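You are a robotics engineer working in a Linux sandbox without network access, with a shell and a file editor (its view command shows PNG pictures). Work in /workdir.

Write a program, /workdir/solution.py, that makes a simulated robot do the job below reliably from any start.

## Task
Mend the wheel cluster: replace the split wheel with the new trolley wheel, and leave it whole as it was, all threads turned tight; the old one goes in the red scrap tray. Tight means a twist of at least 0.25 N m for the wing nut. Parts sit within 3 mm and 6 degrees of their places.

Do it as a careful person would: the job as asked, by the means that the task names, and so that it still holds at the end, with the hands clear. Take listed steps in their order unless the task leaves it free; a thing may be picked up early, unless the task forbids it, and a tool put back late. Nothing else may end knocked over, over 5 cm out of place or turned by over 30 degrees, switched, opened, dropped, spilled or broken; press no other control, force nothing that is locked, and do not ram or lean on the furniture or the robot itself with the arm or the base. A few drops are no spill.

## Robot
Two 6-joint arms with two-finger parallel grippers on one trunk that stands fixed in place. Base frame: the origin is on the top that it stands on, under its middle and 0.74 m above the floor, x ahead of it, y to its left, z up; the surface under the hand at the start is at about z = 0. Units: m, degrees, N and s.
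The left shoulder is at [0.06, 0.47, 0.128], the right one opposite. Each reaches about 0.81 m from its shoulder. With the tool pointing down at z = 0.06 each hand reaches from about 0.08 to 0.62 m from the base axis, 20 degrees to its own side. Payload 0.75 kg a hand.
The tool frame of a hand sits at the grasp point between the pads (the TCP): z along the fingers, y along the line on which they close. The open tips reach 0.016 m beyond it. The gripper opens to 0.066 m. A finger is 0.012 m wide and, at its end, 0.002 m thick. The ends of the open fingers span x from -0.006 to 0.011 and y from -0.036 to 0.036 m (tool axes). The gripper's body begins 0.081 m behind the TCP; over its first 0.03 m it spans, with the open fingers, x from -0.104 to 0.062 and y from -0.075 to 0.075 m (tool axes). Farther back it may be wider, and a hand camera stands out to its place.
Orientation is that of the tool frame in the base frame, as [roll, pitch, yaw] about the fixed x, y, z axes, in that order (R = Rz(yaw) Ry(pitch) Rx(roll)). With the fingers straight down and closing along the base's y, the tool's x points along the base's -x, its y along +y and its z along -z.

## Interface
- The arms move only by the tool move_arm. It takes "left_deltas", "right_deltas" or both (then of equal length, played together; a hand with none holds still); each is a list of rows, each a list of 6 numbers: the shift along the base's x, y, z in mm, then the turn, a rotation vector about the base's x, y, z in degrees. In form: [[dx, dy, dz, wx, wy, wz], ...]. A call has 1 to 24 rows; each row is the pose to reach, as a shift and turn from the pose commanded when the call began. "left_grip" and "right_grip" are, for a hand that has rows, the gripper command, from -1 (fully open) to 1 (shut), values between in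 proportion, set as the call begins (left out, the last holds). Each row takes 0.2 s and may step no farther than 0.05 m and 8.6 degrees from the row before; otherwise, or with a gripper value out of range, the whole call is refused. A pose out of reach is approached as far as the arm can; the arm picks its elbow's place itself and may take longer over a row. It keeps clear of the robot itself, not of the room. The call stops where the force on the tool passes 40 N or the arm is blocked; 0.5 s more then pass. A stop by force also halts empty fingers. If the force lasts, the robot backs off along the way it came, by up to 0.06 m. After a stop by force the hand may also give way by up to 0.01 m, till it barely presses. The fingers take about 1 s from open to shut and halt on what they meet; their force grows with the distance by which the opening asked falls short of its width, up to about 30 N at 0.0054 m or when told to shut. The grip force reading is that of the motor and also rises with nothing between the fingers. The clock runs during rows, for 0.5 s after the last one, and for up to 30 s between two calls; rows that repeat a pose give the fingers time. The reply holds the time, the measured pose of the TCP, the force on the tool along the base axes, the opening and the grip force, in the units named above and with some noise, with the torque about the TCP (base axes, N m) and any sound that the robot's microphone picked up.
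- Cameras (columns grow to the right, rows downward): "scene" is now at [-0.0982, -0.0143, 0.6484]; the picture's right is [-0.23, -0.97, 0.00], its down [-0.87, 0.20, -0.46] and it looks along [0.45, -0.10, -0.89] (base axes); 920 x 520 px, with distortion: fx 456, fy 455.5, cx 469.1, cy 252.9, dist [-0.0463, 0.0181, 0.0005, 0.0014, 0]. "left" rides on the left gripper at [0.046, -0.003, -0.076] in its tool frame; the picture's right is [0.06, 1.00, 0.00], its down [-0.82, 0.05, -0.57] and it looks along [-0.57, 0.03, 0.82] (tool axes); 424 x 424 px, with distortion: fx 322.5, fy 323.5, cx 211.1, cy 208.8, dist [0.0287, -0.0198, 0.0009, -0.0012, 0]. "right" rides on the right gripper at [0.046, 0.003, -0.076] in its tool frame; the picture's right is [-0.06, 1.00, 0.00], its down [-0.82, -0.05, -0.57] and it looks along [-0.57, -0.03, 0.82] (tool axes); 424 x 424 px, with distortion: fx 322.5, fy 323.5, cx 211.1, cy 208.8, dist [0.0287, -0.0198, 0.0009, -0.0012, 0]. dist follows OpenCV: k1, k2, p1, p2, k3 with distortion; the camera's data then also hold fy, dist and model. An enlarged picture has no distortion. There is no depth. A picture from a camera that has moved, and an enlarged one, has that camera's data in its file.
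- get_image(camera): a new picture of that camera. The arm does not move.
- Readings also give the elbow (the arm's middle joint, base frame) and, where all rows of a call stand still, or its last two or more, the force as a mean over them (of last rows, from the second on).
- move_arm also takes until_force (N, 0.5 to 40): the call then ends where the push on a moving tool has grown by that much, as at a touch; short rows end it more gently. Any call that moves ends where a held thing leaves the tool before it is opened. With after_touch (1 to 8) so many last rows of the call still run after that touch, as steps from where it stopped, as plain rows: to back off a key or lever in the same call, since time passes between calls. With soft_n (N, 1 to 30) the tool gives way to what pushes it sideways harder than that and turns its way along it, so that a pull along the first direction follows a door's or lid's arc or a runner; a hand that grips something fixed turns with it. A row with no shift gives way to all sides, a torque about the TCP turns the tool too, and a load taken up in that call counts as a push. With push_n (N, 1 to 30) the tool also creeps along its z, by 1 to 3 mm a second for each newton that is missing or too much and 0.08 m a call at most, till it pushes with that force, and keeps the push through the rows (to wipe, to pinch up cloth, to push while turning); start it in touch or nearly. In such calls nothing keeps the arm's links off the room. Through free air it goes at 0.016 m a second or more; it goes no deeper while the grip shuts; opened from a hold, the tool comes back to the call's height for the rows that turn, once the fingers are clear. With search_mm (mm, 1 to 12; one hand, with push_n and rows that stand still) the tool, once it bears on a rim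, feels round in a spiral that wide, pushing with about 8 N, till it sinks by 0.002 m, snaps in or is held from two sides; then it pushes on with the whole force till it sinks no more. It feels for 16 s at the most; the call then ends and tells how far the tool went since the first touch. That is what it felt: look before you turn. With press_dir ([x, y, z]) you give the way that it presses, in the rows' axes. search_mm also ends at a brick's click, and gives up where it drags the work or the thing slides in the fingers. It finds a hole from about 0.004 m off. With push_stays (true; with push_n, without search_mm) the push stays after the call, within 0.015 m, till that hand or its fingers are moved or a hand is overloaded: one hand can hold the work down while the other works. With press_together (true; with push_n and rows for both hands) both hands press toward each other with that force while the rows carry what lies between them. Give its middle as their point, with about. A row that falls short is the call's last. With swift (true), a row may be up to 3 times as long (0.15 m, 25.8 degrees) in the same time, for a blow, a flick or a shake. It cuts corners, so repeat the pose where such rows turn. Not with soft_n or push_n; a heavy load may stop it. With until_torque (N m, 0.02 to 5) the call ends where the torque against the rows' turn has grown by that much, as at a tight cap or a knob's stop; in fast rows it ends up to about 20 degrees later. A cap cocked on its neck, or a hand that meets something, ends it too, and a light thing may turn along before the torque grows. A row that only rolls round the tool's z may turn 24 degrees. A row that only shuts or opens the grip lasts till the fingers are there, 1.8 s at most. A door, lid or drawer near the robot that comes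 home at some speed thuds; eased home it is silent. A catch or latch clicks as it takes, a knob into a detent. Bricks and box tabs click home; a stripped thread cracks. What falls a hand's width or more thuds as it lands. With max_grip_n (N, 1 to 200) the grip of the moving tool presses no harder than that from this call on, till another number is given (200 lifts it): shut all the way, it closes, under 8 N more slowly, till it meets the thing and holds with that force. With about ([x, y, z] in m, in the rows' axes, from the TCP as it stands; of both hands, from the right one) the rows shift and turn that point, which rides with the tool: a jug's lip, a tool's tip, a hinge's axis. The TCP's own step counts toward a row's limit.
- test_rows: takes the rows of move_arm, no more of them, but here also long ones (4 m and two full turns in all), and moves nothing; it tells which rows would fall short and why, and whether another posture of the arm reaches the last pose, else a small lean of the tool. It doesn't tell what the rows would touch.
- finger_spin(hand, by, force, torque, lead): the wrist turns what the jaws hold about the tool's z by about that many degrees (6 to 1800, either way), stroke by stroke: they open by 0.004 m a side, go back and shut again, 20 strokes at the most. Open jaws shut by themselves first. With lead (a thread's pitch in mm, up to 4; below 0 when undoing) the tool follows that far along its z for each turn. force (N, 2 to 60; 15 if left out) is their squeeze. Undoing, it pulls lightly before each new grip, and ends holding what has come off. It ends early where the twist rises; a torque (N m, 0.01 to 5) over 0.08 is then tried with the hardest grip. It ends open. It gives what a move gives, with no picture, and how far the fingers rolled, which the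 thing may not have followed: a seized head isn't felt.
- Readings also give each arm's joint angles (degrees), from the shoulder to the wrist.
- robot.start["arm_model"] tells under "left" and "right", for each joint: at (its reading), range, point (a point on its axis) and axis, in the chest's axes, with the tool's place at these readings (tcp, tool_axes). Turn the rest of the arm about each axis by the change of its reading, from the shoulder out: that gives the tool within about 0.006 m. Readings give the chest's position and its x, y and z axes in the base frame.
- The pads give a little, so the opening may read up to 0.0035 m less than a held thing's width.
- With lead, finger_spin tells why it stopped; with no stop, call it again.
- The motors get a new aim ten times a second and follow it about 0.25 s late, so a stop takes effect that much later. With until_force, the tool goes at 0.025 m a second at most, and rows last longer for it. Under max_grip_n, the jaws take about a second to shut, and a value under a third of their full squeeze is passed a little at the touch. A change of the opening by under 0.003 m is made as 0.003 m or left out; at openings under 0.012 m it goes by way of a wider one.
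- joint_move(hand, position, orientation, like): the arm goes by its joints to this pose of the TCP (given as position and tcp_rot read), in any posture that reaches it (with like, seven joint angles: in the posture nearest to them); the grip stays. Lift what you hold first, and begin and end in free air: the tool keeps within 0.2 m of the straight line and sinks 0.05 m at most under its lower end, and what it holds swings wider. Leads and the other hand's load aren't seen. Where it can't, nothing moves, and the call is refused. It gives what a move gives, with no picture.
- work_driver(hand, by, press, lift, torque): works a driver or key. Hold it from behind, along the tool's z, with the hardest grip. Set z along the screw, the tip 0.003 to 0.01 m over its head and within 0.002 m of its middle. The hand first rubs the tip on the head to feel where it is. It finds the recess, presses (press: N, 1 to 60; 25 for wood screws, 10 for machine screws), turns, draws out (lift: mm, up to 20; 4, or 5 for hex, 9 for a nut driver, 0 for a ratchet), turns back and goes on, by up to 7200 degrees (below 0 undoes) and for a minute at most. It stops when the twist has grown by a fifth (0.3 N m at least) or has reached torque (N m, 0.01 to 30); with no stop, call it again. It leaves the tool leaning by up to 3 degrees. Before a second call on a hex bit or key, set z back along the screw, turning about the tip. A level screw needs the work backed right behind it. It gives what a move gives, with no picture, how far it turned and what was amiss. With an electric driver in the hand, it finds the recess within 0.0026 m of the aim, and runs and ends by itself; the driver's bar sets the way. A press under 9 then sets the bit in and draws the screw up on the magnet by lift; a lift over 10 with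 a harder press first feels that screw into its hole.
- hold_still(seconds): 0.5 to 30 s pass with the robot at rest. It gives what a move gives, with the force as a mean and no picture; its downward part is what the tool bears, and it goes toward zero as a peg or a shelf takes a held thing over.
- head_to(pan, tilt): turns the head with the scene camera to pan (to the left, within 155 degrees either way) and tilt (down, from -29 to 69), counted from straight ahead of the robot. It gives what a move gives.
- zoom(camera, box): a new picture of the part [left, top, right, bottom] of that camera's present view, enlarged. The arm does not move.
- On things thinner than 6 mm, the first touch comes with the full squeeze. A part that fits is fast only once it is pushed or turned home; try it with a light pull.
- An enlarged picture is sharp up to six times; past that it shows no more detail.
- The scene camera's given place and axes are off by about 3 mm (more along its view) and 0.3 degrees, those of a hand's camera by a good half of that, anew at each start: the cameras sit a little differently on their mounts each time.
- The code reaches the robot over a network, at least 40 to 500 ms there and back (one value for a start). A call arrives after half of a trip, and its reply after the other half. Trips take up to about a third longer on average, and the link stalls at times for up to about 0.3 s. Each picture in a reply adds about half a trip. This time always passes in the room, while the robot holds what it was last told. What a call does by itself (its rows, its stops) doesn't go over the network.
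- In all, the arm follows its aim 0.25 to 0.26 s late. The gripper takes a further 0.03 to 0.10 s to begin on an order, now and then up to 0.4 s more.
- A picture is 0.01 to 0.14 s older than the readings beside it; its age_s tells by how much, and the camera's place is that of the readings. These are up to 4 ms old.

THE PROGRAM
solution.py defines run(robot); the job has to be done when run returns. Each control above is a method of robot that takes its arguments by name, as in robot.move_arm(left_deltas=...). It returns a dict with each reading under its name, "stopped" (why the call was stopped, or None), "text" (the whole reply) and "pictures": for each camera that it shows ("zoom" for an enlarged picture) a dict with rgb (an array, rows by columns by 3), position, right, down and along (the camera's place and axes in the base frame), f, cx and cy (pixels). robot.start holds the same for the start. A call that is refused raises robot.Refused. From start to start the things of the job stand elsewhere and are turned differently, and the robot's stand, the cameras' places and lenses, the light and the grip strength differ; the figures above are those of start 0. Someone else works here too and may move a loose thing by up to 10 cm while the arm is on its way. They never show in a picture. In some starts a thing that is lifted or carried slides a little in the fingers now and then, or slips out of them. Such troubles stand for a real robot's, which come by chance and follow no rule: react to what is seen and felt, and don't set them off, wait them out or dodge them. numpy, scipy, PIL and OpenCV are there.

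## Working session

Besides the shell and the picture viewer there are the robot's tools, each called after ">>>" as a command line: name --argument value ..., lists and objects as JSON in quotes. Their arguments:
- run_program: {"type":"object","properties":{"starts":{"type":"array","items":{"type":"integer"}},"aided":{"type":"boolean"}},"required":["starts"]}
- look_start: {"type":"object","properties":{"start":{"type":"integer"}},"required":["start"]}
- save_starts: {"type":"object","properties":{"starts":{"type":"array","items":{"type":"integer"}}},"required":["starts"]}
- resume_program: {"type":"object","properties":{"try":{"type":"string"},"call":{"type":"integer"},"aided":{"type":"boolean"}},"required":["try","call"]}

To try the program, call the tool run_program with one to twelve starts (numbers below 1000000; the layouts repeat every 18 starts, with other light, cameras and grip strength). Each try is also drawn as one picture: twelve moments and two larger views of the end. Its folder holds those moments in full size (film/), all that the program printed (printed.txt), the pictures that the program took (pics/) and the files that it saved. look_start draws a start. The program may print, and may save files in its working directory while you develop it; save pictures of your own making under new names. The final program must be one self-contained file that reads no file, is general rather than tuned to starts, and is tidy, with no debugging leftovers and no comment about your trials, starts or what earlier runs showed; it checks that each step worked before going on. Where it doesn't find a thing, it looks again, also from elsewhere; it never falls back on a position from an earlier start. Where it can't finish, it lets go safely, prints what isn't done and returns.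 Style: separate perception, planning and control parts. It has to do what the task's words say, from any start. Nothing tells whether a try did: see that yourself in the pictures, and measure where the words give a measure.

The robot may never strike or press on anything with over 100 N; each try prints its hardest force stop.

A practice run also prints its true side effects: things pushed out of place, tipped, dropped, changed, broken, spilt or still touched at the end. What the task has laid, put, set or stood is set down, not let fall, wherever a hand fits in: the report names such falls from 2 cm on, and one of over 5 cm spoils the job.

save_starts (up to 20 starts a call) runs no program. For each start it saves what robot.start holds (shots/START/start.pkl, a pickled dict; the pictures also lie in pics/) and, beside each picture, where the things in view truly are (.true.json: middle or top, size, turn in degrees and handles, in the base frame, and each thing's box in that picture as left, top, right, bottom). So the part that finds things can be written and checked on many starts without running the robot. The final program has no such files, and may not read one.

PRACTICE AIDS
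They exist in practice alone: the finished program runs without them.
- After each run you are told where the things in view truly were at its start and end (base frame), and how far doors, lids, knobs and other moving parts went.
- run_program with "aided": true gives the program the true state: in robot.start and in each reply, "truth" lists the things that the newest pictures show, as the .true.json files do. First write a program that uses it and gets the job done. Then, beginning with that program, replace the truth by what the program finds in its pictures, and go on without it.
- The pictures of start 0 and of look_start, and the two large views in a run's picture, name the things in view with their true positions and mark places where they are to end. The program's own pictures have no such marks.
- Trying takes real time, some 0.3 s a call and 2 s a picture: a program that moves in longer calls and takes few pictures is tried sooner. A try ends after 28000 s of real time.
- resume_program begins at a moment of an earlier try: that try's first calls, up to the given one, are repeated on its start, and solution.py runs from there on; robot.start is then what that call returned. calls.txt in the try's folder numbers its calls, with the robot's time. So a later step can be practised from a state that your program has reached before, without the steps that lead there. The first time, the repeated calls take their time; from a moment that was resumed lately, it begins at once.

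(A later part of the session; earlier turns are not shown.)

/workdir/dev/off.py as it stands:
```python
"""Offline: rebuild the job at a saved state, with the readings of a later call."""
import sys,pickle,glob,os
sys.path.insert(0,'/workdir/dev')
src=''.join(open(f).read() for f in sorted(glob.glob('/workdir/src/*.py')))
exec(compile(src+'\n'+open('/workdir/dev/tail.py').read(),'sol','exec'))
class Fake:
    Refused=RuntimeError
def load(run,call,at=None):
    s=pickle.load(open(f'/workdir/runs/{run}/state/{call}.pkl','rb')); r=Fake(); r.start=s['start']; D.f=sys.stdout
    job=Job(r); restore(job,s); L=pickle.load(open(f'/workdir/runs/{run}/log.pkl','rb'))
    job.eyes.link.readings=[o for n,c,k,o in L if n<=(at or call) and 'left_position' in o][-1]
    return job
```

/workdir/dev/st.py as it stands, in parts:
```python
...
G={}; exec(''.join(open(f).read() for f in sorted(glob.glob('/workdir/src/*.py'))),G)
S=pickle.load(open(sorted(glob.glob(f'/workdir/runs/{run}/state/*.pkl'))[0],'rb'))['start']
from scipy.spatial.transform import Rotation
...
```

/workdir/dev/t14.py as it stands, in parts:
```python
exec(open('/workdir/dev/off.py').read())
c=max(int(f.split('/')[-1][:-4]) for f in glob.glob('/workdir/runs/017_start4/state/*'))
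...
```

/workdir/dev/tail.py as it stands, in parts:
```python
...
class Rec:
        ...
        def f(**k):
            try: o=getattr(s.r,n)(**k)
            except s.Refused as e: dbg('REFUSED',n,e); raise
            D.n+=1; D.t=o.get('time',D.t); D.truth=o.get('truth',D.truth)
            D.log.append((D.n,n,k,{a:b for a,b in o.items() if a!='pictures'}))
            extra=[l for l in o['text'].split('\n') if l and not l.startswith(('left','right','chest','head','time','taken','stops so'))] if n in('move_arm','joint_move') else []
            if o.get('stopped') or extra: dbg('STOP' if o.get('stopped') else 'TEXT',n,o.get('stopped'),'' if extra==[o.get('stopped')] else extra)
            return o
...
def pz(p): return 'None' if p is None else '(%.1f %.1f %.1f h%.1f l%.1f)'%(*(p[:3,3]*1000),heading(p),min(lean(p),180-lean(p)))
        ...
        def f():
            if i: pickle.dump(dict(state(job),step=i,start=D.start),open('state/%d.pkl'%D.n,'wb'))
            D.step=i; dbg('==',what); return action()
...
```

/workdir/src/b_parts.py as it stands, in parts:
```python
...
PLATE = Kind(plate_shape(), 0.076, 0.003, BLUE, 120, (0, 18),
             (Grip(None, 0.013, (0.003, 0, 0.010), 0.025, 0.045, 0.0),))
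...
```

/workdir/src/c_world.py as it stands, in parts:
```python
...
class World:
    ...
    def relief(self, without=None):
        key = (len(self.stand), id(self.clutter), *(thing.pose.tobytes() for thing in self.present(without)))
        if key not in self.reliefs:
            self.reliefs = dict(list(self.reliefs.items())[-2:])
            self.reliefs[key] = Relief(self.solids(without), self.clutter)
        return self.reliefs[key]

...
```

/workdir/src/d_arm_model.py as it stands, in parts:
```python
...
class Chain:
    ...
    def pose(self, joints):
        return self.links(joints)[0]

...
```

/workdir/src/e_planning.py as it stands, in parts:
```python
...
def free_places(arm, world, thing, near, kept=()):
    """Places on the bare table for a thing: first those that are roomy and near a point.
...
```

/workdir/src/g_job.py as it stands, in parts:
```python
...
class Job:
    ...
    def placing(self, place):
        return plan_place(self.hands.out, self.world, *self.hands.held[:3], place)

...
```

>>> run_program --starts '[2000,2001,2002,2003,2004,2005,2006,2007,2008,2009,2010,2011]' --aided true

```text
start 2000: the program ran to its end; ended at 1625 s after 833 calls; force stops 0; side effects: none; picture: runs/027_start2000/film.png
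truly, at the start (base frame, m): trolley wheel middle [0.27, 0.013, 0.047], turned -90.0 degrees; trolley wheel middle [0.27, 0.117, 0.047], turned -90.0 degrees; trolley wheel middle [0.095, -0.04, 0.014], turned -9.0 degrees; star plate middle [0.225, 0.065, 0.073], turned -90.0 degrees; wing nut middle [0.27, 0.013, 0.075], turned -90.0 degrees; wing nut middle [0.27, 0.117, 0.075], turned -90.0 degrees; wing nut middle [0.18, 0.065, 0.075], turned -90.0 degrees; split wheel middle [0.18, 0.065, 0.047], turned -90.0 degrees; red scrap tray top [0.253, -0.275, 0.004], turned 47.0 degrees; wheel cluster leaflet middle [0.471, 0.016, 0.133], turned -86.0 degrees; scrap tray middle [0.253, -0.275, 0.015], turned 47.0 degrees
truly, at the end (base frame, m): trolley wheel middle [0.27, 0.013, 0.047], turned -90.0 degrees; trolley wheel middle [0.27, 0.117, 0.047], turned -90.0 degrees; trolley wheel middle [0.18, 0.065, 0.047], turned 6.0 degrees; star plate middle [0.225, 0.066, 0.072], turned -90.0 degrees; wing nut middle [0.27, 0.013, 0.075], turned -106.0 degrees; wing nut middle [0.27, 0.117, 0.075], turned -106.0 degrees; wing nut middle [0.18, 0.065, 0.075], turned -121.0 degrees; split wheel middle [0.255, -0.277, 0.018], turned -120.0 degrees; red scrap tray top [0.253, -0.275, 0.004], turned 47.0 degrees; scrap tray middle [0.253, -0.275, 0.015], turned 47.0 degrees; small parcel middle [0.255, 0.83, 0.027], turned -93.0 degrees
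11 done;

start 2001: the program ran to its end; ended at 1736 s after 882 calls; force stops 0; side effects: none; picture: runs/027_start2001/film.png
truly, at the start (base frame, m): trolley wheel middle [0.27, 0.013, 0.047], turned -90.0 degrees; trolley wheel middle [0.27, 0.117, 0.047], turned -90.0 degrees; trolley wheel middle [0.153, -0.103, 0.014], turned 59.0 degrees; star plate middle [0.225, 0.065, 0.073], turned -90.0 degrees; wing nut middle [0.27, 0.013, 0.075], turned -90.0 degrees; wing nut middle [0.27, 0.117, 0.075], turned -90.0 degrees; wing nut middle [0.18, 0.065, 0.075], turned -90.0 degrees; split wheel middle [0.18, 0.065, 0.047], turned -90.0 degrees; red scrap tray top [0.314, -0.264, 0.004], turned -107.0 degrees; wheel cluster leaflet middle [0.461, 0.19, 0.133], turned -75.0 degrees; scrap tray middle [0.314, -0.264, 0.015], turned -107.0 degrees
truly, at the end (base frame, m): trolley wheel middle [0.27, 0.013, 0.047], turned -90.0 degrees; trolley wheel middle [0.27, 0.117, 0.047], turned -90.0 degrees; trolley wheel middle [0.18, 0.064, 0.047], turned 45.0 degrees; star plate middle [0.225, 0.066, 0.072], turned -90.0 degrees; wing nut middle [0.27, 0.013, 0.075], turned -100.0 degrees; wing nut middle [0.27, 0.117, 0.075], turned -104.0 degrees; wing nut middle [0.18, 0.065, 0.075], turned -103.0 degrees; split wheel middle [0.314, -0.264, 0.018], turned -135.0 degrees; red scrap tray top [0.316, -0.263, 0.004], turned -107.0 degrees; scrap tray middle [0.316, -0.263, 0.015], turned -107.0 degrees; wheel cluster leaflet middle [0.461, 0.19, 0.133], turned -75.0 degrees
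11 done; wing nut 3: the left hand does not settle at its goal

start 2002: the program ran to its end; ended at 385 s after 181 calls; force stops 0; side effects: none; picture: runs/027_start2002/film.png
truly, at the start (base frame, m): trolley wheel middle [0.27, 0.013, 0.047], turned -90.0 degrees; trolley wheel middle [0.27, 0.117, 0.047], turned -90.0 degrees; trolley wheel middle [0.105, 0.011, 0.014], turned 21.0 degrees; star plate middle [0.225, 0.065, 0.073], turned -90.0 degrees; wing nut middle [0.27, 0.013, 0.075], turned -90.0 degrees; wing nut middle [0.27, 0.117, 0.075], turned -90.0 degrees; wing nut middle [0.18, 0.065, 0.075], turned -90.0 degrees; split wheel middle [0.18, 0.065, 0.047], turned -90.0 degrees; red scrap tray top [0.3, -0.268, 0.004], turned -113.0 degrees; wheel cluster leaflet middle [0.465, 0.1, 0.133], turned -76.0 degrees; scrap tray middle [0.3, -0.268, 0.015], turned -113.0 degrees
truly, at the end (base frame, m): trolley wheel middle [0.27, 0.013, 0.047], turned -90.0 degrees; trolley wheel middle [0.27, 0.117, 0.047], turned -90.0 degrees; trolley wheel middle [0.105, 0.011, 0.014], turned 21.0 degrees; star plate middle [0.225, 0.065, 0.073], turned -90.0 degrees; wing nut middle [0.27, 0.013, 0.075], turned -90.0 degrees; wing nut middle [0.405, 0.387, 0.01], turned -14.0 degrees; wing nut middle [0.347, 0.407, 0.01], turned -16.0 degrees; split wheel middle [0.18, 0.065, 0.047], turned -90.0 degrees; red scrap tray top [0.3, -0.268, 0.004], turned -113.0 degrees; scrap tray middle [0.3, -0.268, 0.015], turned -113.0 degrees
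3 done; wing nut 3: there is no clear way for the hand | wing nut 3: there is no clear way for the hand | wing nut 3: there is no clear way for the hand | wing nut 3: there is no clear way for the hand | wing nut 3: there is no clear way for the hand | wing nut 3: there is no clear way for the hand | wing nut 3: there is no clear way for the hand | wing nut 3: there is no clear way for the hand | Stopped: there is no clear way for the hand. Not done: take off wing n

start 2003: the program ran to its end; ended at 1437 s after 750 calls; force stops 0; side effects: none; picture: runs/027_start2003/film.png
truly, at the start (base frame, m): trolley wheel middle [0.27, 0.013, 0.047], turned -90.0 degrees; trolley wheel middle [0.27, 0.117, 0.047], turned -90.0 degrees; trolley wheel middle [0.294, -0.148, 0.014], turned 174.0 degrees; star plate middle [0.225, 0.065, 0.073], turned -90.0 degrees; wing nut middle [0.27, 0.013, 0.075], turned -90.0 degrees; wing nut middle [0.27, 0.117, 0.075], turned -90.0 degrees; wing nut middle [0.18, 0.065, 0.075], turned -90.0 degrees; split wheel middle [0.18, 0.065, 0.047], turned -90.0 degrees; red scrap tray top [0.239, -0.31, 0.004], turned -115.0 degrees; wheel cluster leaflet middle [0.5, 0.01, 0.133], turned -94.0 degrees; scrap tray middle [0.239, -0.31, 0.015], turned -115.0 degrees
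truly, at the end (base frame, m): trolley wheel middle [0.27, 0.013, 0.047], turned -90.0 degrees; trolley wheel middle [0.27, 0.117, 0.047], turned -90.0 degrees; trolley wheel middle [0.18, 0.065, 0.047], turned -171.0 degrees; star plate middle [0.225, 0.066, 0.072], turned -90.0 degrees; wing nut middle [0.27, 0.013, 0.075], turned -113.0 degrees; wing nut middle [0.27, 0.117, 0.075], turned -103.0 degrees; wing nut middle [0.18, 0.065, 0.075], turned -97.0 degrees; split wheel middle [0.24, -0.31, 0.018], turned -115.0 degrees; red scrap tray top [0.239, -0.31, 0.004], turned -115.0 degrees; scrap tray middle [0.239, -0.31, 0.015], turned -115.0 degrees
11 done; wing nut 1: it is not where it was

start 2004: the program ran to its end; ended at 2084 s after 1008 calls; force stops 0; side effects: none; picture: runs/027_start2004/film.png
truly, at the start (base frame, m): trolley wheel middle [0.27, 0.013, 0.047], turned -90.0 degrees; trolley wheel middle [0.27, 0.117, 0.047], turned -90.0 degrees; trolley wheel middle [0.185, -0.141, 0.014], turned 123.0 degrees; star plate middle [0.225, 0.065, 0.073], turned -90.0 degrees; wing nut middle [0.27, 0.013, 0.075], turned -90.0 degrees; wing nut middle [0.27, 0.117, 0.075], turned -90.0 degrees; wing nut middle [0.18, 0.065, 0.075], turned -90.0 degrees; split wheel middle [0.18, 0.065, 0.047], turned -90.0 degrees; red scrap tray top [0.304, -0.303, 0.004], turned -90.0 degrees; scrap tray middle [0.304, -0.303, 0.015], turned -90.0 degrees; wheel cluster leaflet middle [0.561, 0.029, 0.133], turned -89.0 degrees
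truly, at the end (base frame, m): trolley wheel middle [0.27, 0.013, 0.047], turned -90.0 degrees; trolley wheel middle [0.27, 0.117, 0.047], turned -90.0 degrees; trolley wheel middle [0.18, 0.064, 0.047], turned 123.0 degrees; star plate middle [0.225, 0.066, 0.072], turned -90.0 degrees; wing nut middle [0.27, 0.013, 0.075], turned -116.0 degrees; wing nut middle [0.27, 0.117, 0.075], turned -115.0 degrees; wing nut middle [0.18, 0.065, 0.075], turned -96.0 degrees; split wheel middle [0.305, -0.304, 0.018], turned -135.0 degrees; red scrap tray top [0.305, -0.302, 0.004], turned -90.0 degrees; scrap tray middle [0.305, -0.302, 0.015], turned -90.0 degrees; small parcel middle [0.255, 0.83, 0.027], turned -93.0 degrees
11 done; wing nut 1: it does not go on

start 2005: the program ran to its end; ended at 1637 s after 824 calls; force stops 0; side effects: none; picture: runs/027_start2005/film.png
truly, at the start (base frame, m): trolley wheel middle [0.27, 0.013, 0.047], turned -90.0 degrees; trolley wheel middle [0.27, 0.117, 0.047], turned -90.0 degrees; trolley wheel middle [0.151, -0.101, 0.014], turned -89.0 degrees; star plate middle [0.225, 0.065, 0.073], turned -90.0 degrees; wing nut middle [0.27, 0.013, 0.075], turned -90.0 degrees; wing nut middle [0.27, 0.117, 0.075], turned -90.0 degrees; wing nut middle [0.18, 0.065, 0.075], turned -90.0 degrees; split wheel middle [0.18, 0.065, 0.047], turned -90.0 degrees; red scrap tray top [0.184, -0.282, 0.004], turned -99.0 degrees; wheel cluster leaflet middle [0.499, -0.035, 0.133], turned -109.0 degrees; scrap tray middle [0.184, -0.282, 0.015], turned -99.0 degrees
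truly, at the end (base frame, m): trolley wheel middle [0.27, 0.013, 0.047], turned -90.0 degrees; trolley wheel middle [0.27, 0.117, 0.047], turned -90.0 degrees; trolley wheel middle [0.18, 0.064, 0.047], turned -89.0 degrees; star plate middle [0.225, 0.064, 0.072], turned -90.0 degrees; wing nut middle [0.27, 0.013, 0.075], turned -116.0 degrees; wing nut middle [0.27, 0.117, 0.075], turned -92.0 degrees; wing nut middle [0.18, 0.065, 0.075], turned -99.0 degrees; split wheel middle [0.183, -0.285, 0.018], turned -105.0 degrees; red scrap tray top [0.184, -0.281, 0.004], turned -99.0 degrees; scrap tray middle [0.184, -0.281, 0.015], turned -99.0 degrees
11 done;

start 2006: the program ran to its end; ended at 1591 s after 829 calls; force stops 0; side effects: none; picture: runs/027_start2006/film.png
truly, at the start (base frame, m): trolley wheel middle [0.27, 0.013, 0.047], turned -90.0 degrees; trolley wheel middle [0.27, 0.117, 0.047], turned -90.0 degrees; trolley wheel middle [0.12, 0.086, 0.014], turned -116.0 degrees; star plate middle [0.225, 0.065, 0.073], turned -90.0 degrees; wing nut middle [0.27, 0.013, 0.075], turned -90.0 degrees; wing nut middle [0.27, 0.117, 0.075], turned -90.0 degrees; wing nut middle [0.18, 0.065, 0.075], turned -90.0 degrees; split wheel middle [0.18, 0.065, 0.047], turned -90.0 degrees; red scrap tray top [0.112, -0.21, 0.004], turned -66.0 degrees; wheel cluster leaflet middle [0.493, 0.083, 0.133], turned -107.0 degrees; scrap tray middle [0.112, -0.21, 0.015], turned -66.0 degrees
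truly, at the end (base frame, m): trolley wheel middle [0.27, 0.013, 0.047], turned -90.0 degrees; trolley wheel middle [0.27, 0.117, 0.047], turned -90.0 degrees; trolley wheel middle [0.18, 0.065, 0.047], turned -102.0 degrees; star plate middle [0.224, 0.066, 0.072], turned -90.0 degrees; wing nut middle [0.27, 0.013, 0.075], turned -89.0 degrees; wing nut middle [0.27, 0.117, 0.075], turned -89.0 degrees; wing nut middle [0.18, 0.065, 0.075], turned -117.0 degrees; split wheel middle [0.111, -0.21, 0.018], turned -90.0 degrees; red scrap tray top [0.113, -0.206, 0.004], turned -66.0 degrees; scrap tray middle [0.113, -0.206, 0.015], turned -66.0 degrees; small parcel middle [0.255, 0.83, 0.027], turned -93.0 degrees
11 done;

start 2007: the program ran to its end; ended at 1660 s after 831 calls; force stops 0; side effects: none; picture: runs/027_start2007/film.png
truly, at the start (base frame, m): trolley wheel middle [0.27, 0.013, 0.047], turned -90.0 degrees; trolley wheel middle [0.27, 0.117, 0.047], turned -90.0 degrees; trolley wheel middle [0.296, -0.1, 0.014], turned 124.0 degrees; star plate middle [0.225, 0.065, 0.073], turned -90.0 degrees; wing nut middle [0.27, 0.013, 0.075], turned -90.0 degrees; wing nut middle [0.27, 0.117, 0.075], turned -90.0 degrees; wing nut middle [0.18, 0.065, 0.075], turned -90.0 degrees; split wheel middle [0.18, 0.065, 0.047], turned -90.0 degrees; red scrap tray top [0.146, -0.235, 0.004], turned -116.0 degrees; wheel cluster leaflet middle [0.581, -0.043, 0.133], turned -91.0 degrees; scrap tray middle [0.146, -0.235, 0.015], turned -116.0 degrees
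truly, at the end (base frame, m): trolley wheel middle [0.27, 0.013, 0.047], turned -90.0 degrees; trolley wheel middle [0.27, 0.117, 0.047], turned -90.0 degrees; trolley wheel middle [0.18, 0.065, 0.047], turned 154.0 degrees; star plate middle [0.225, 0.065, 0.072], turned -90.0 degrees; wing nut middle [0.27, 0.013, 0.075], turned -104.0 degrees; wing nut middle [0.27, 0.117, 0.075], turned -103.0 degrees; wing nut middle [0.18, 0.065, 0.075], turned -105.0 degrees; split wheel middle [0.146, -0.236, 0.018], turned -90.0 degrees; red scrap tray top [0.147, -0.233, 0.004], turned -116.0 degrees; scrap tray middle [0.147, -0.233, 0.015], turned -116.0 degrees
11 done; wing nut 3: the left hand does not settle at its goal

start 2008: the program ran to its end; ended at 1475 s after 804 calls; force stops 0; side effects: none; picture: runs/027_start2008/film.png
truly, at the start (base frame, m): trolley wheel middle [0.27, 0.013, 0.047], turned -90.0 degrees; trolley wheel middle [0.27, 0.117, 0.047], turned -90.0 degrees; trolley wheel middle [0.062, 0.105, 0.014], turned 7.0 degrees; star plate middle [0.225, 0.065, 0.073], turned -90.0 degrees; wing nut middle [0.27, 0.013, 0.075], turned -90.0 degrees; wing nut middle [0.27, 0.117, 0.075], turned -90.0 degrees; wing nut middle [0.18, 0.065, 0.075], turned -90.0 degrees; split wheel middle [0.18, 0.065, 0.047], turned -90.0 degrees; red scrap tray top [0.177, -0.153, 0.004], turned -77.0 degrees; wheel cluster leaflet middle [0.459, 0.019, 0.133], turned -89.0 degrees; scrap tray middle [0.177, -0.153, 0.015], turned -77.0 degrees
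truly, at the end (base frame, m): trolley wheel middle [0.27, 0.013, 0.047], turned -90.0 degrees; trolley wheel middle [0.27, 0.117, 0.047], turned -90.0 degrees; trolley wheel middle [0.18, 0.066, 0.047], turned 22.0 degrees; star plate middle [0.224, 0.066, 0.072], turned -90.0 degrees; wing nut middle [0.27, 0.013, 0.075], turned -107.0 degrees; wing nut middle [0.27, 0.117, 0.075], turned -91.0 degrees; wing nut middle [0.18, 0.065, 0.075], turned -126.0 degrees; split wheel middle [0.177, -0.152, 0.018], turned -90.0 degrees; red scrap tray top [0.178, -0.15, 0.004], turned -77.0 degrees; scrap tray middle [0.178, -0.15, 0.015], turned -77.0 degrees
11 done;

start 2009: the program ran to its end; ended at 1439 s after 753 calls; force stops 0; side effects: none; picture: runs/027_start2009/film.png
truly, at the start (base frame, m): trolley wheel middle [0.32, -0.037, 0.047], turned -90.0 degrees; trolley wheel middle [0.32, 0.067, 0.047], turned -90.0 degrees; trolley wheel middle [0.113, -0.187, 0.014], turned 38.0 degrees; star plate middle [0.275, 0.015, 0.073], turned -90.0 degrees; wing nut middle [0.32, -0.037, 0.075], turned -90.0 degrees; wing nut middle [0.32, 0.067, 0.075], turned -90.0 degrees; wing nut middle [0.23, 0.015, 0.075], turned -90.0 degrees; split wheel middle [0.23, 0.015, 0.047], turned -90.0 degrees; red scrap tray top [0.321, -0.35, 0.004], turned -101.0 degrees; scrap tray middle [0.321, -0.35, 0.015], turned -101.0 degrees; wheel cluster leaflet middle [0.533, -0.009, 0.133], turned -101.0 degrees
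truly, at the end (base frame, m): trolley wheel middle [0.32, -0.037, 0.047], turned -90.0 degrees; trolley wheel middle [0.32, 0.067, 0.047], turned -90.0 degrees; trolley wheel middle [0.23, 0.015, 0.047], turned 23.0 degrees; star plate middle [0.275, 0.015, 0.072], turned -90.0 degrees; wing nut middle [0.32, -0.037, 0.075], turned 33.0 degrees; wing nut middle [0.32, 0.067, 0.075], turned -102.0 degrees; wing nut middle [0.23, 0.015, 0.075], turned 78.0 degrees; split wheel middle [0.321, -0.352, 0.018], turned -135.0 degrees; red scrap tray top [0.321, -0.35, 0.004], turned -101.0 degrees; scrap tray middle [0.321, -0.35, 0.015], turned -101.0 degrees; small parcel middle [0.305, 0.78, 0.027], turned -93.0 degrees; small parcel middle [0.155, 0.78, 0.016], turned 88.0 degrees
11 done;

start 2010: the program ran to its end; ended at 1611 s after 800 calls; force stops 0; side effects: none; picture: runs/027_start2010/film.png
truly, at the start (base frame, m): trolley wheel middle [0.27, 0.013, 0.047], turned -90.0 degrees; trolley wheel middle [0.27, 0.117, 0.047], turned -90.0 degrees; trolley wheel middle [0.29, -0.137, 0.014], turned 135.0 degrees; star plate middle [0.225, 0.065, 0.073], turned -90.0 degrees; wing nut middle [0.27, 0.013, 0.075], turned -90.0 degrees; wing nut middle [0.27, 0.117, 0.075], turned -90.0 degrees; wing nut middle [0.18, 0.065, 0.075], turned -90.0 degrees; split wheel middle [0.18, 0.065, 0.047], turned -90.0 degrees; red scrap tray top [0.222, -0.267, 0.004], turned -91.0 degrees; wheel cluster leaflet middle [0.526, 0.094, 0.133], turned -101.0 degrees; scrap tray middle [0.222, -0.267, 0.015], turned -91.0 degrees
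truly, at the end (base frame, m): trolley wheel middle [0.27, 0.013, 0.047], turned -90.0 degrees; trolley wheel middle [0.27, 0.117, 0.047], turned -90.0 degrees; trolley wheel middle [0.18, 0.065, 0.047], turned 165.0 degrees; star plate middle [0.224, 0.066, 0.072], turned -90.0 degrees; wing nut middle [0.27, 0.013, 0.075], turned -105.0 degrees; wing nut middle [0.27, 0.117, 0.075], turned -106.0 degrees; wing nut middle [0.18, 0.065, 0.075], turned -117.0 degrees; split wheel middle [0.223, -0.267, 0.018], turned -120.0 degrees; red scrap tray top [0.222, -0.267, 0.004], turned -91.0 degrees; scrap tray middle [0.222, -0.267, 0.015], turned -91.0 degrees
11 done;

start 2011: the program ran to its end; ended at 1557 s after 836 calls; force stops 0; side effects: none; picture: runs/027_start2011/film.png
truly, at the start (base frame, m): trolley wheel middle [0.27, 0.013, 0.047], turned -90.0 degrees; trolley wheel middle [0.27, 0.117, 0.047], turned -90.0 degrees; trolley wheel middle [0.259, -0.093, 0.014], turned -40.0 degrees; star plate middle [0.225, 0.065, 0.073], turned -90.0 degrees; wing nut middle [0.27, 0.013, 0.075], turned -90.0 degrees; wing nut middle [0.27, 0.117, 0.075], turned -90.0 degrees; wing nut middle [0.18, 0.065, 0.075], turned -90.0 degrees; split wheel middle [0.18, 0.065, 0.047], turned -90.0 degrees; red scrap tray top [0.272, -0.301, 0.004], turned -96.0 degrees; wheel cluster leaflet middle [0.499, 0.005, 0.133], turned -93.0 degrees; scrap tray middle [0.272, -0.301, 0.015], turned -96.0 degrees
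truly, at the end (base frame, m): trolley wheel middle [0.27, 0.013, 0.047], turned -90.0 degrees; trolley wheel middle [0.27, 0.117, 0.047], turned -90.0 degrees; trolley wheel middle [0.18, 0.064, 0.047], turned -27.0 degrees; star plate middle [0.224, 0.065, 0.072], turned -90.0 degrees; wing nut middle [0.27, 0.013, 0.075], turned -128.0 degrees; wing nut middle [0.27, 0.117, 0.075], turned -105.0 degrees; wing nut middle [0.18, 0.065, 0.075], turned -125.0 degrees; split wheel middle [0.272, -0.302, 0.018], turned -134.0 degrees; red scrap tray top [0.272, -0.301, 0.004], turned -96.0 degrees; scrap tray middle [0.272, -0.301, 0.015], turned -96.0 degrees
11 done; wing nut 3: the fingers slipped off its wings
```

```bash
cd /workdir; f=runs/027_start2002/dbg.txt; n=$(grep -n '!!' $f | head -1 | cut -d: -f1); sed -n "$((n-14)),$((n+8))p" $f | grep -v "cluster\|locate" | cut -c1-190; ls runs/027_start2002/state | sort -n | tail -3; cat dev/ramp.py
```

```text
 166  347.1  == take off wing nut 2
 167  347.1  track_held left -> hold (1.1 0.3 18.4 h179.7 l0.6) (269.8 119.0 84.5 h30.6 l0.8)truth-est [ 0.1 -0.2 -0.5] yaw -60.0 tilt 0
 169  362.4  travel left (400.5 390.8 18.5 h-104.7 l0.6) -> (402.5 390.8 61.3 h-104.7 l0.5)
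 170  362.4  track_held left -> hold (1.0 0.3 18.6 h179.5 l0.5) (402.0 390.1 42.7 h75.8 l0.1)truth-est [2.7 0.5 0.3] yaw -15.0 tilt 1
 170  362.4  put left (400.0 390.0 0.0 h0.0 l0.0) (400.5 390.7 18.6 h-104.7 l0.5)
 177  375.6   slide (400.5 390.7 18.6 h-104.7 l0.5) -> True [ 0.3  0.1 -0.8] F [ 2.8  0.1 -1.1]
 179  379.1   travel left (400.5 390.8 19.3 h-104.7 l0.7) 0.1 -> (399.6 390.7 60.0 h-104.9 l0.7)
 180  379.1   track left wing nut 2 -> (400.5 389.7 -0.0 h75.9 l0.0)truth-est [3.2 0.9 0. ] yaw -14.0 tilt 0
 180  379.1  == take off wing nut 3
 180  379.1  unscrew wing nut 3
 180  379.1   !! travel left (270.6 16.0 85.0 h-179.7 l0.0) 0.1 NoWay there is no clear way for the hand
 180  379.1  == take off wing nut 3
 180  379.1  unscrew wing nut 3
 180  379.1   !! travel left (270.6 16.0 85.0 h-179.7 l0.0) 0.1 NoWay there is no clear way for the hand
 180  379.1  == take off wing nut 3
 180  379.1  unscrew wing nut 3
 180  379.1   !! travel left (270.6 16.0 85.0 h-179.7 l0.0) 0.1 NoWay there is no clear way for the hand
 180  379.1  == take off wing nut 3
 180  379.1  unscrew wing nut 3
146.pkl
166.pkl
180.pkl
import re,sys,glob,numpy as np
for f in sorted(glob.glob(f'/workdir/runs/{sys.argv[1]}*/dbg.txt')):
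    seq={}; 
    for l in open(f):
        m=re.search(r'turn \w+ wing nut (\d) .* M ([-\d.]+) open ([\d.]+) z ([\d.]+) .*yaw ([-\d.]+)',l)
        if m: seq.setdefault(m[1],[]).append((float(m[2]),float(m[5]),float(m[3]),float(m[4])))
    out=[]
    for k,s in seq.items():
        s=np.array(s); y=np.unwrap(s[-9:,1],period=180); M=s[-9:,0]; k=M>0.17
        k[:np.where(~k)[0].max()+1 if (~k).any() else 0]=False
        p=np.polyfit(y[-1]-y[k],M[k],1) if k.sum()>1 else [0,0]
        out.append('M%.2f n%d sl%.3f o%.1f z%.1f'%(p[1],k.sum(),p[0],s[-1,2],s[-1,3]))
    print(f.split('/')[3],' | '.join(out))
```

View /workdir/runs/027_start2002/film.png

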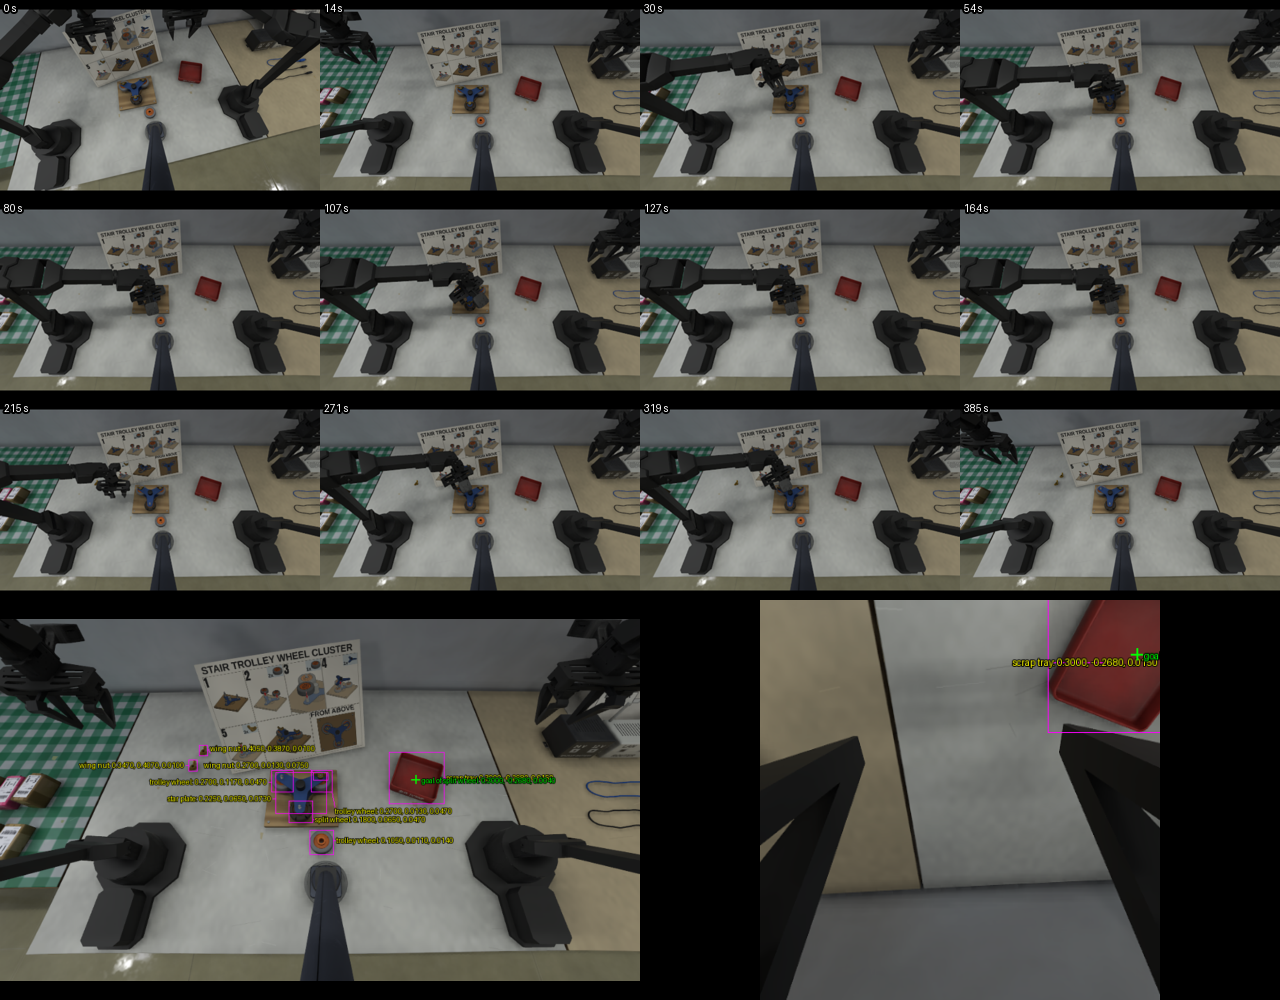

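```bash
cd /workdir; cat > /tmp/r.py <<'EOF'
import sys; sys.argv+=[]
exec(open('/workdir/dev/off.py').read())
ims=[]
for run in sys.argv[1:]:
    c=sorted(int(f.split('/')[-1][:-4]) for f in glob.glob(f'/workdir/runs/{run}/state/*.pkl'))
    job=load(run,c[min(len(c)-1,14)])
    h=job.world.relief().heights
    im=cv2.applyColorMap((np.clip(h/0.25,0,1)**.5*255).astype(np.uint8),cv2.COLORMAP_TURBO); im[h<=0]=255
    im=np.ascontiguousarray(im[::-1,::-1]); cv2.putText(im,run[4:],(10,430),0,.8,(0,0,0),2); ims.append(cv2.resize(im,None,fx=.6,fy=.6,interpolation=cv2.INTER_AREA))
while len(ims)%3: ims.append(ims[0]*0)
cv2.imwrite('/workdir/view/a.png',np.vstack([np.hstack(ims[i:i+3]) for i in range(0,len(ims),3)]))
EOF
python3 /tmp/r.py $(ls runs | grep ^027); python3 dev/ramp.py 027
```

```text
027_start2000 M0.51 n5 sl0.017 o34.5 z83.0 | M0.53 n6 sl0.019 o34.8 z84.0 | M0.55 n5 sl0.020 o35.0 z83.3
027_start2001 M0.50 n5 sl0.017 o34.9 z84.3 | M0.51 n5 sl0.022 o35.0 z84.9 | M0.52 n5 sl0.022 o34.8 z83.4
027_start2002 M0.00 n0 sl0.000 o34.7 z91.3 | M0.00 n0 sl0.000 o34.7 z91.0
027_start2003 M0.52 n4 sl0.022 o34.9 z83.8 | M0.54 n5 sl0.021 o34.9 z84.2 | M0.49 n6 sl0.021 o36.4 z85.2
027_start2004 M0.55 n4 sl0.027 o35.0 z83.9 | M0.55 n6 sl0.020 o35.0 z83.5 | M0.53 n6 sl0.019 o35.0 z82.8
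027_start2005 M0.53 n5 sl0.021 o34.8 z83.9 | M0.56 n5 sl0.026 o35.1 z84.0 | M0.52 n5 sl0.021 o34.8 z84.1
027_start2006 M0.52 n5 sl0.021 o35.0 z84.2 | M0.56 n5 sl0.023 o34.6 z83.2 | M0.56 n2 sl0.000 o35.0 z83.3
027_start2007 M0.52 n6 sl0.017 o34.8 z84.1 | M0.54 n6 sl0.022 o34.8 z84.1 | M0.63 n2 sl0.060 o34.8 z83.5
027_start2008 M0.52 n9 sl0.010 o34.7 z83.9 | M0.53 n5 sl0.023 o34.7 z84.0 | M0.67 n2 sl0.050 o34.7 z83.1
027_start2009 M0.55 n5 sl0.022 o34.9 z84.0 | M0.53 n5 sl0.019 o34.9 z83.8 | M0.55 n5 sl0.022 o34.9 z83.6
027_start2010 M0.51 n4 sl0.024 o34.7 z83.7 | M0.54 n7 sl0.016 o34.7 z84.5 | M0.55 n9 sl0.030 o34.9 z83.9
027_start2011 M0.54 n9 sl0.014 o34.8 z84.0 | M0.53 n5 sl0.020 o34.8 z84.1 | M0.40 n9 sl0.006 o34.7 z82.9
```

View /workdir/view/a.png

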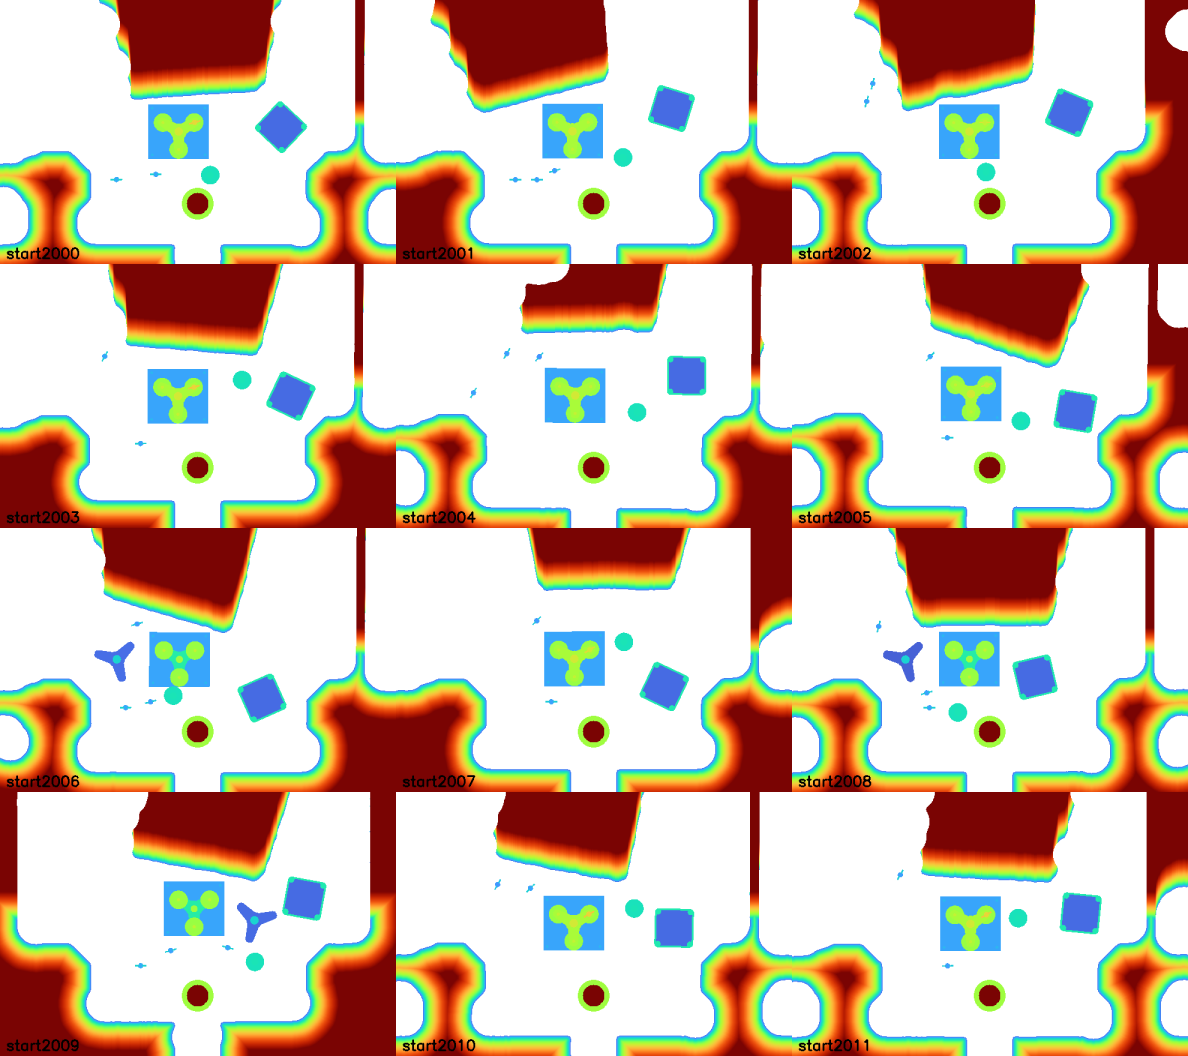

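```bash
cd /workdir; grep -n "== take off wing nut 1\| put " runs/027_start2002/dbg.txt | cut -c1-120 | tail -4; cat > /tmp/r.py <<'EOF'
exec(open('/workdir/dev/off.py').read())
job=load('027_start2002',int(sys.argv[1])); arm=job.hands.out; th=job.hands.held.thing
kept=[(p.pose[:3,3],PLATE.radius+.01) for p in free_places(arm,job.world,job.plate,job.plate.middle)[:1]]; print(kept)
pl=free_places(arm,job.world,th,th.middle,kept)[:150:3]
print(' '.join('(%d %d: %.1f)'%(*(p.pose[:2,3]*1000),job.placing(p).cost) for p in pl)); print(pz(job.hands.held.hold))
EOF
python3 /tmp/r.py $(grep "== take off wing nut 1" runs/027_start2002/dbg.txt | tail -1 | awk '{print $1}')
```

```text
67:  74  148.7  == take off wing nut 1
83:  89  180.4  == take off wing nut 1
90:  93  194.2  put left (340.0 410.0 0.0 h0.0 l0.0) (340.4 410.1 18.4 h-104.6 l0.9)
158: 170  362.4  put left (400.0 390.0 0.0 h0.0 l0.0) (400.5 390.7 18.6 h-104.7 l0.5)
[(array([0.2, 0.3, 0. ]), 0.086)]
(99 140: 0.0) (99 160: 0.0) (99 170: 0.0) (99 179: 0.0) (99 189: 0.0) (80 189: 0.0) (109 130: 0.0) (109 150: 0.0) (80 219: 0.0) (89 209: 0.0) (120 189: 0.0) (109 199: 0.0) (80 250: 0.0) (320 339: 2.3) (330 350: 2.6) (320 360: 0.9) (300 370: 0.0) (320 370: 0.0) (290 380: 0.0) (89 240: 0.0) (340 339: inf) (340 370: 0.0) (300 390: 0.0) (279 400: 0.0) (310 350: 1.0) (290 400: 0.0) (320 390: 0.0) (270 410: 0.0) (350 380: 0.0) (370 370: 0.9) (340 390: 0.0) (360 380: 0.0) (350 390: 0.0) (399 360: inf) (340 400: 0.0) (379 380: 0.0) (410 360: inf) (399 370: 2.4) (340 410: 0.0) (310 339: 1.0) (410 370: 3.1) (399 380: 0.2) (279 380: 0.0) (399 350: inf) (410 380: 1.0) (370 410: 0.0) (420 370: 3.2) (379 410: 0.0) (420 390: 0.1) (410 400: 0.1)
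(-0.5 -0.0 18.7 h-179.8 l0.2)
```

```bash
cd /workdir; for s in 2001 2007 2003; do echo == $s; f=runs/027_start$s/dbg.txt; n=$(grep -n '!!' $f | head -1 | cut -d: -f1); sed -n "$((n-9)),$((n+3))p" $f | grep -v "cluster\|locate" | cut -c1-190; done
```

```text
== 2001
 746 1484.4   slide (269.2 17.2 92.5 h30.3 l0.9) -> True [ 0.8 -1.3  0.3] F [-3.3  7.9 -4.6]
 747 1484.4   track_held left -> hold (2.7 0.2 17.5 h-0.4 l0.8) (270.8 19.7 74.6 h30.7 l0.2)truth-est [0.5 0.1 0.4] yaw -60.0 tilt 1
 748 1487.1   slide (269.2 17.2 97.5 h30.3 l0.9) -> True [ 0.1 -0.8  1.1] F [ 1.3 -2.2 -1.5]
 748 1487.1   settle (269.2 17.2 97.5 h30.3 l0.9) 0.0 -> [ 0.1 -0.8  1.1]
 749 1487.1   track_held left -> hold (2.7 0.2 17.4 h-0.4 l0.7) (271.2 19.6 79.2 h30.8 l0.3)truth-est [ 0.1  0.2 -0.2] yaw -59.0 tilt 1
 760 1505.4   !! settle (269.3 16.9 96.4 h30.4 l0.7) 0.0 Trouble the left hand does not settle at its goal
 760 1505.4  == tighten wing nut 3
== 2007
 192  420.2   track left wing nut 2 -> (369.7 189.6 -0.7 h45.2 l0.0)truth-est [-0.1 -0.7  0.7] yaw -45.0 tilt 0
 192  420.2  == take off wing nut 3
 192  420.2  unscrew wing nut 3
 193  425.0   travel left (273.1 12.6 85.0 h-179.8 l0.0) 0.1 -> (274.3 13.3 117.3 h-179.9 l0.1)
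 194  425.0   track left wing nut 3 -> (273.0 12.3 65.0 h0.1 l0.0)truth-est [ 0.1  0.2 -0. ] yaw -90.0 tilt 0
 195  427.5   settle (273.0 12.3 110.0 h-179.9 l0.0) 0.0 -> [ 0.2  1.  -1.4]
 206  445.4   !! settle (273.0 12.3 85.0 h-179.9 l0.0) Trouble the left hand does not settle at its goal
 206  445.4  == take off wing nut 3
 206  445.4  unscrew wing nut 3
 207  447.8   travel left (273.0 12.3 85.0 h-179.9 l0.0) 0.1 -> (273.3 12.6 116.3 h-179.9 l0.3)
== 2003
 386  791.7   slide (240.2 61.9 84.7 h119.9 l0.7)  0.0 -> True [0.3 0.  0.1] F [-0.1  1.6  1.2]
 388  794.9   travel left (239.6 61.7 84.1 h119.6 l0.8) 0.0 -> (239.7 61.2 114.9 h119.4 l0.6)
 389  794.9   track left star plate -> (238.3 66.3 62.6 h-0.1 l0.0)truth-est [ 0.2  0.2 -0.1] yaw -90.0 tilt 0
 389  794.9  == tighten wing nut 1
 389  794.9  pick left wing nut 1
 390  801.8   travel left (82.6 190.3 18.7 h-179.5 l0.0) 0.1 -> (82.5 190.1 61.7 h-179.7 l0.3)
 391  801.8   !! track left wing nut 1 Lost it is not where it was
 391  801.8  find wing nut 1
 393  809.1   travel left (270.0 460.0 290.0 h180.0 l0.0) -> (271.6 459.1 288.6 h-180.0 l0.4)
```

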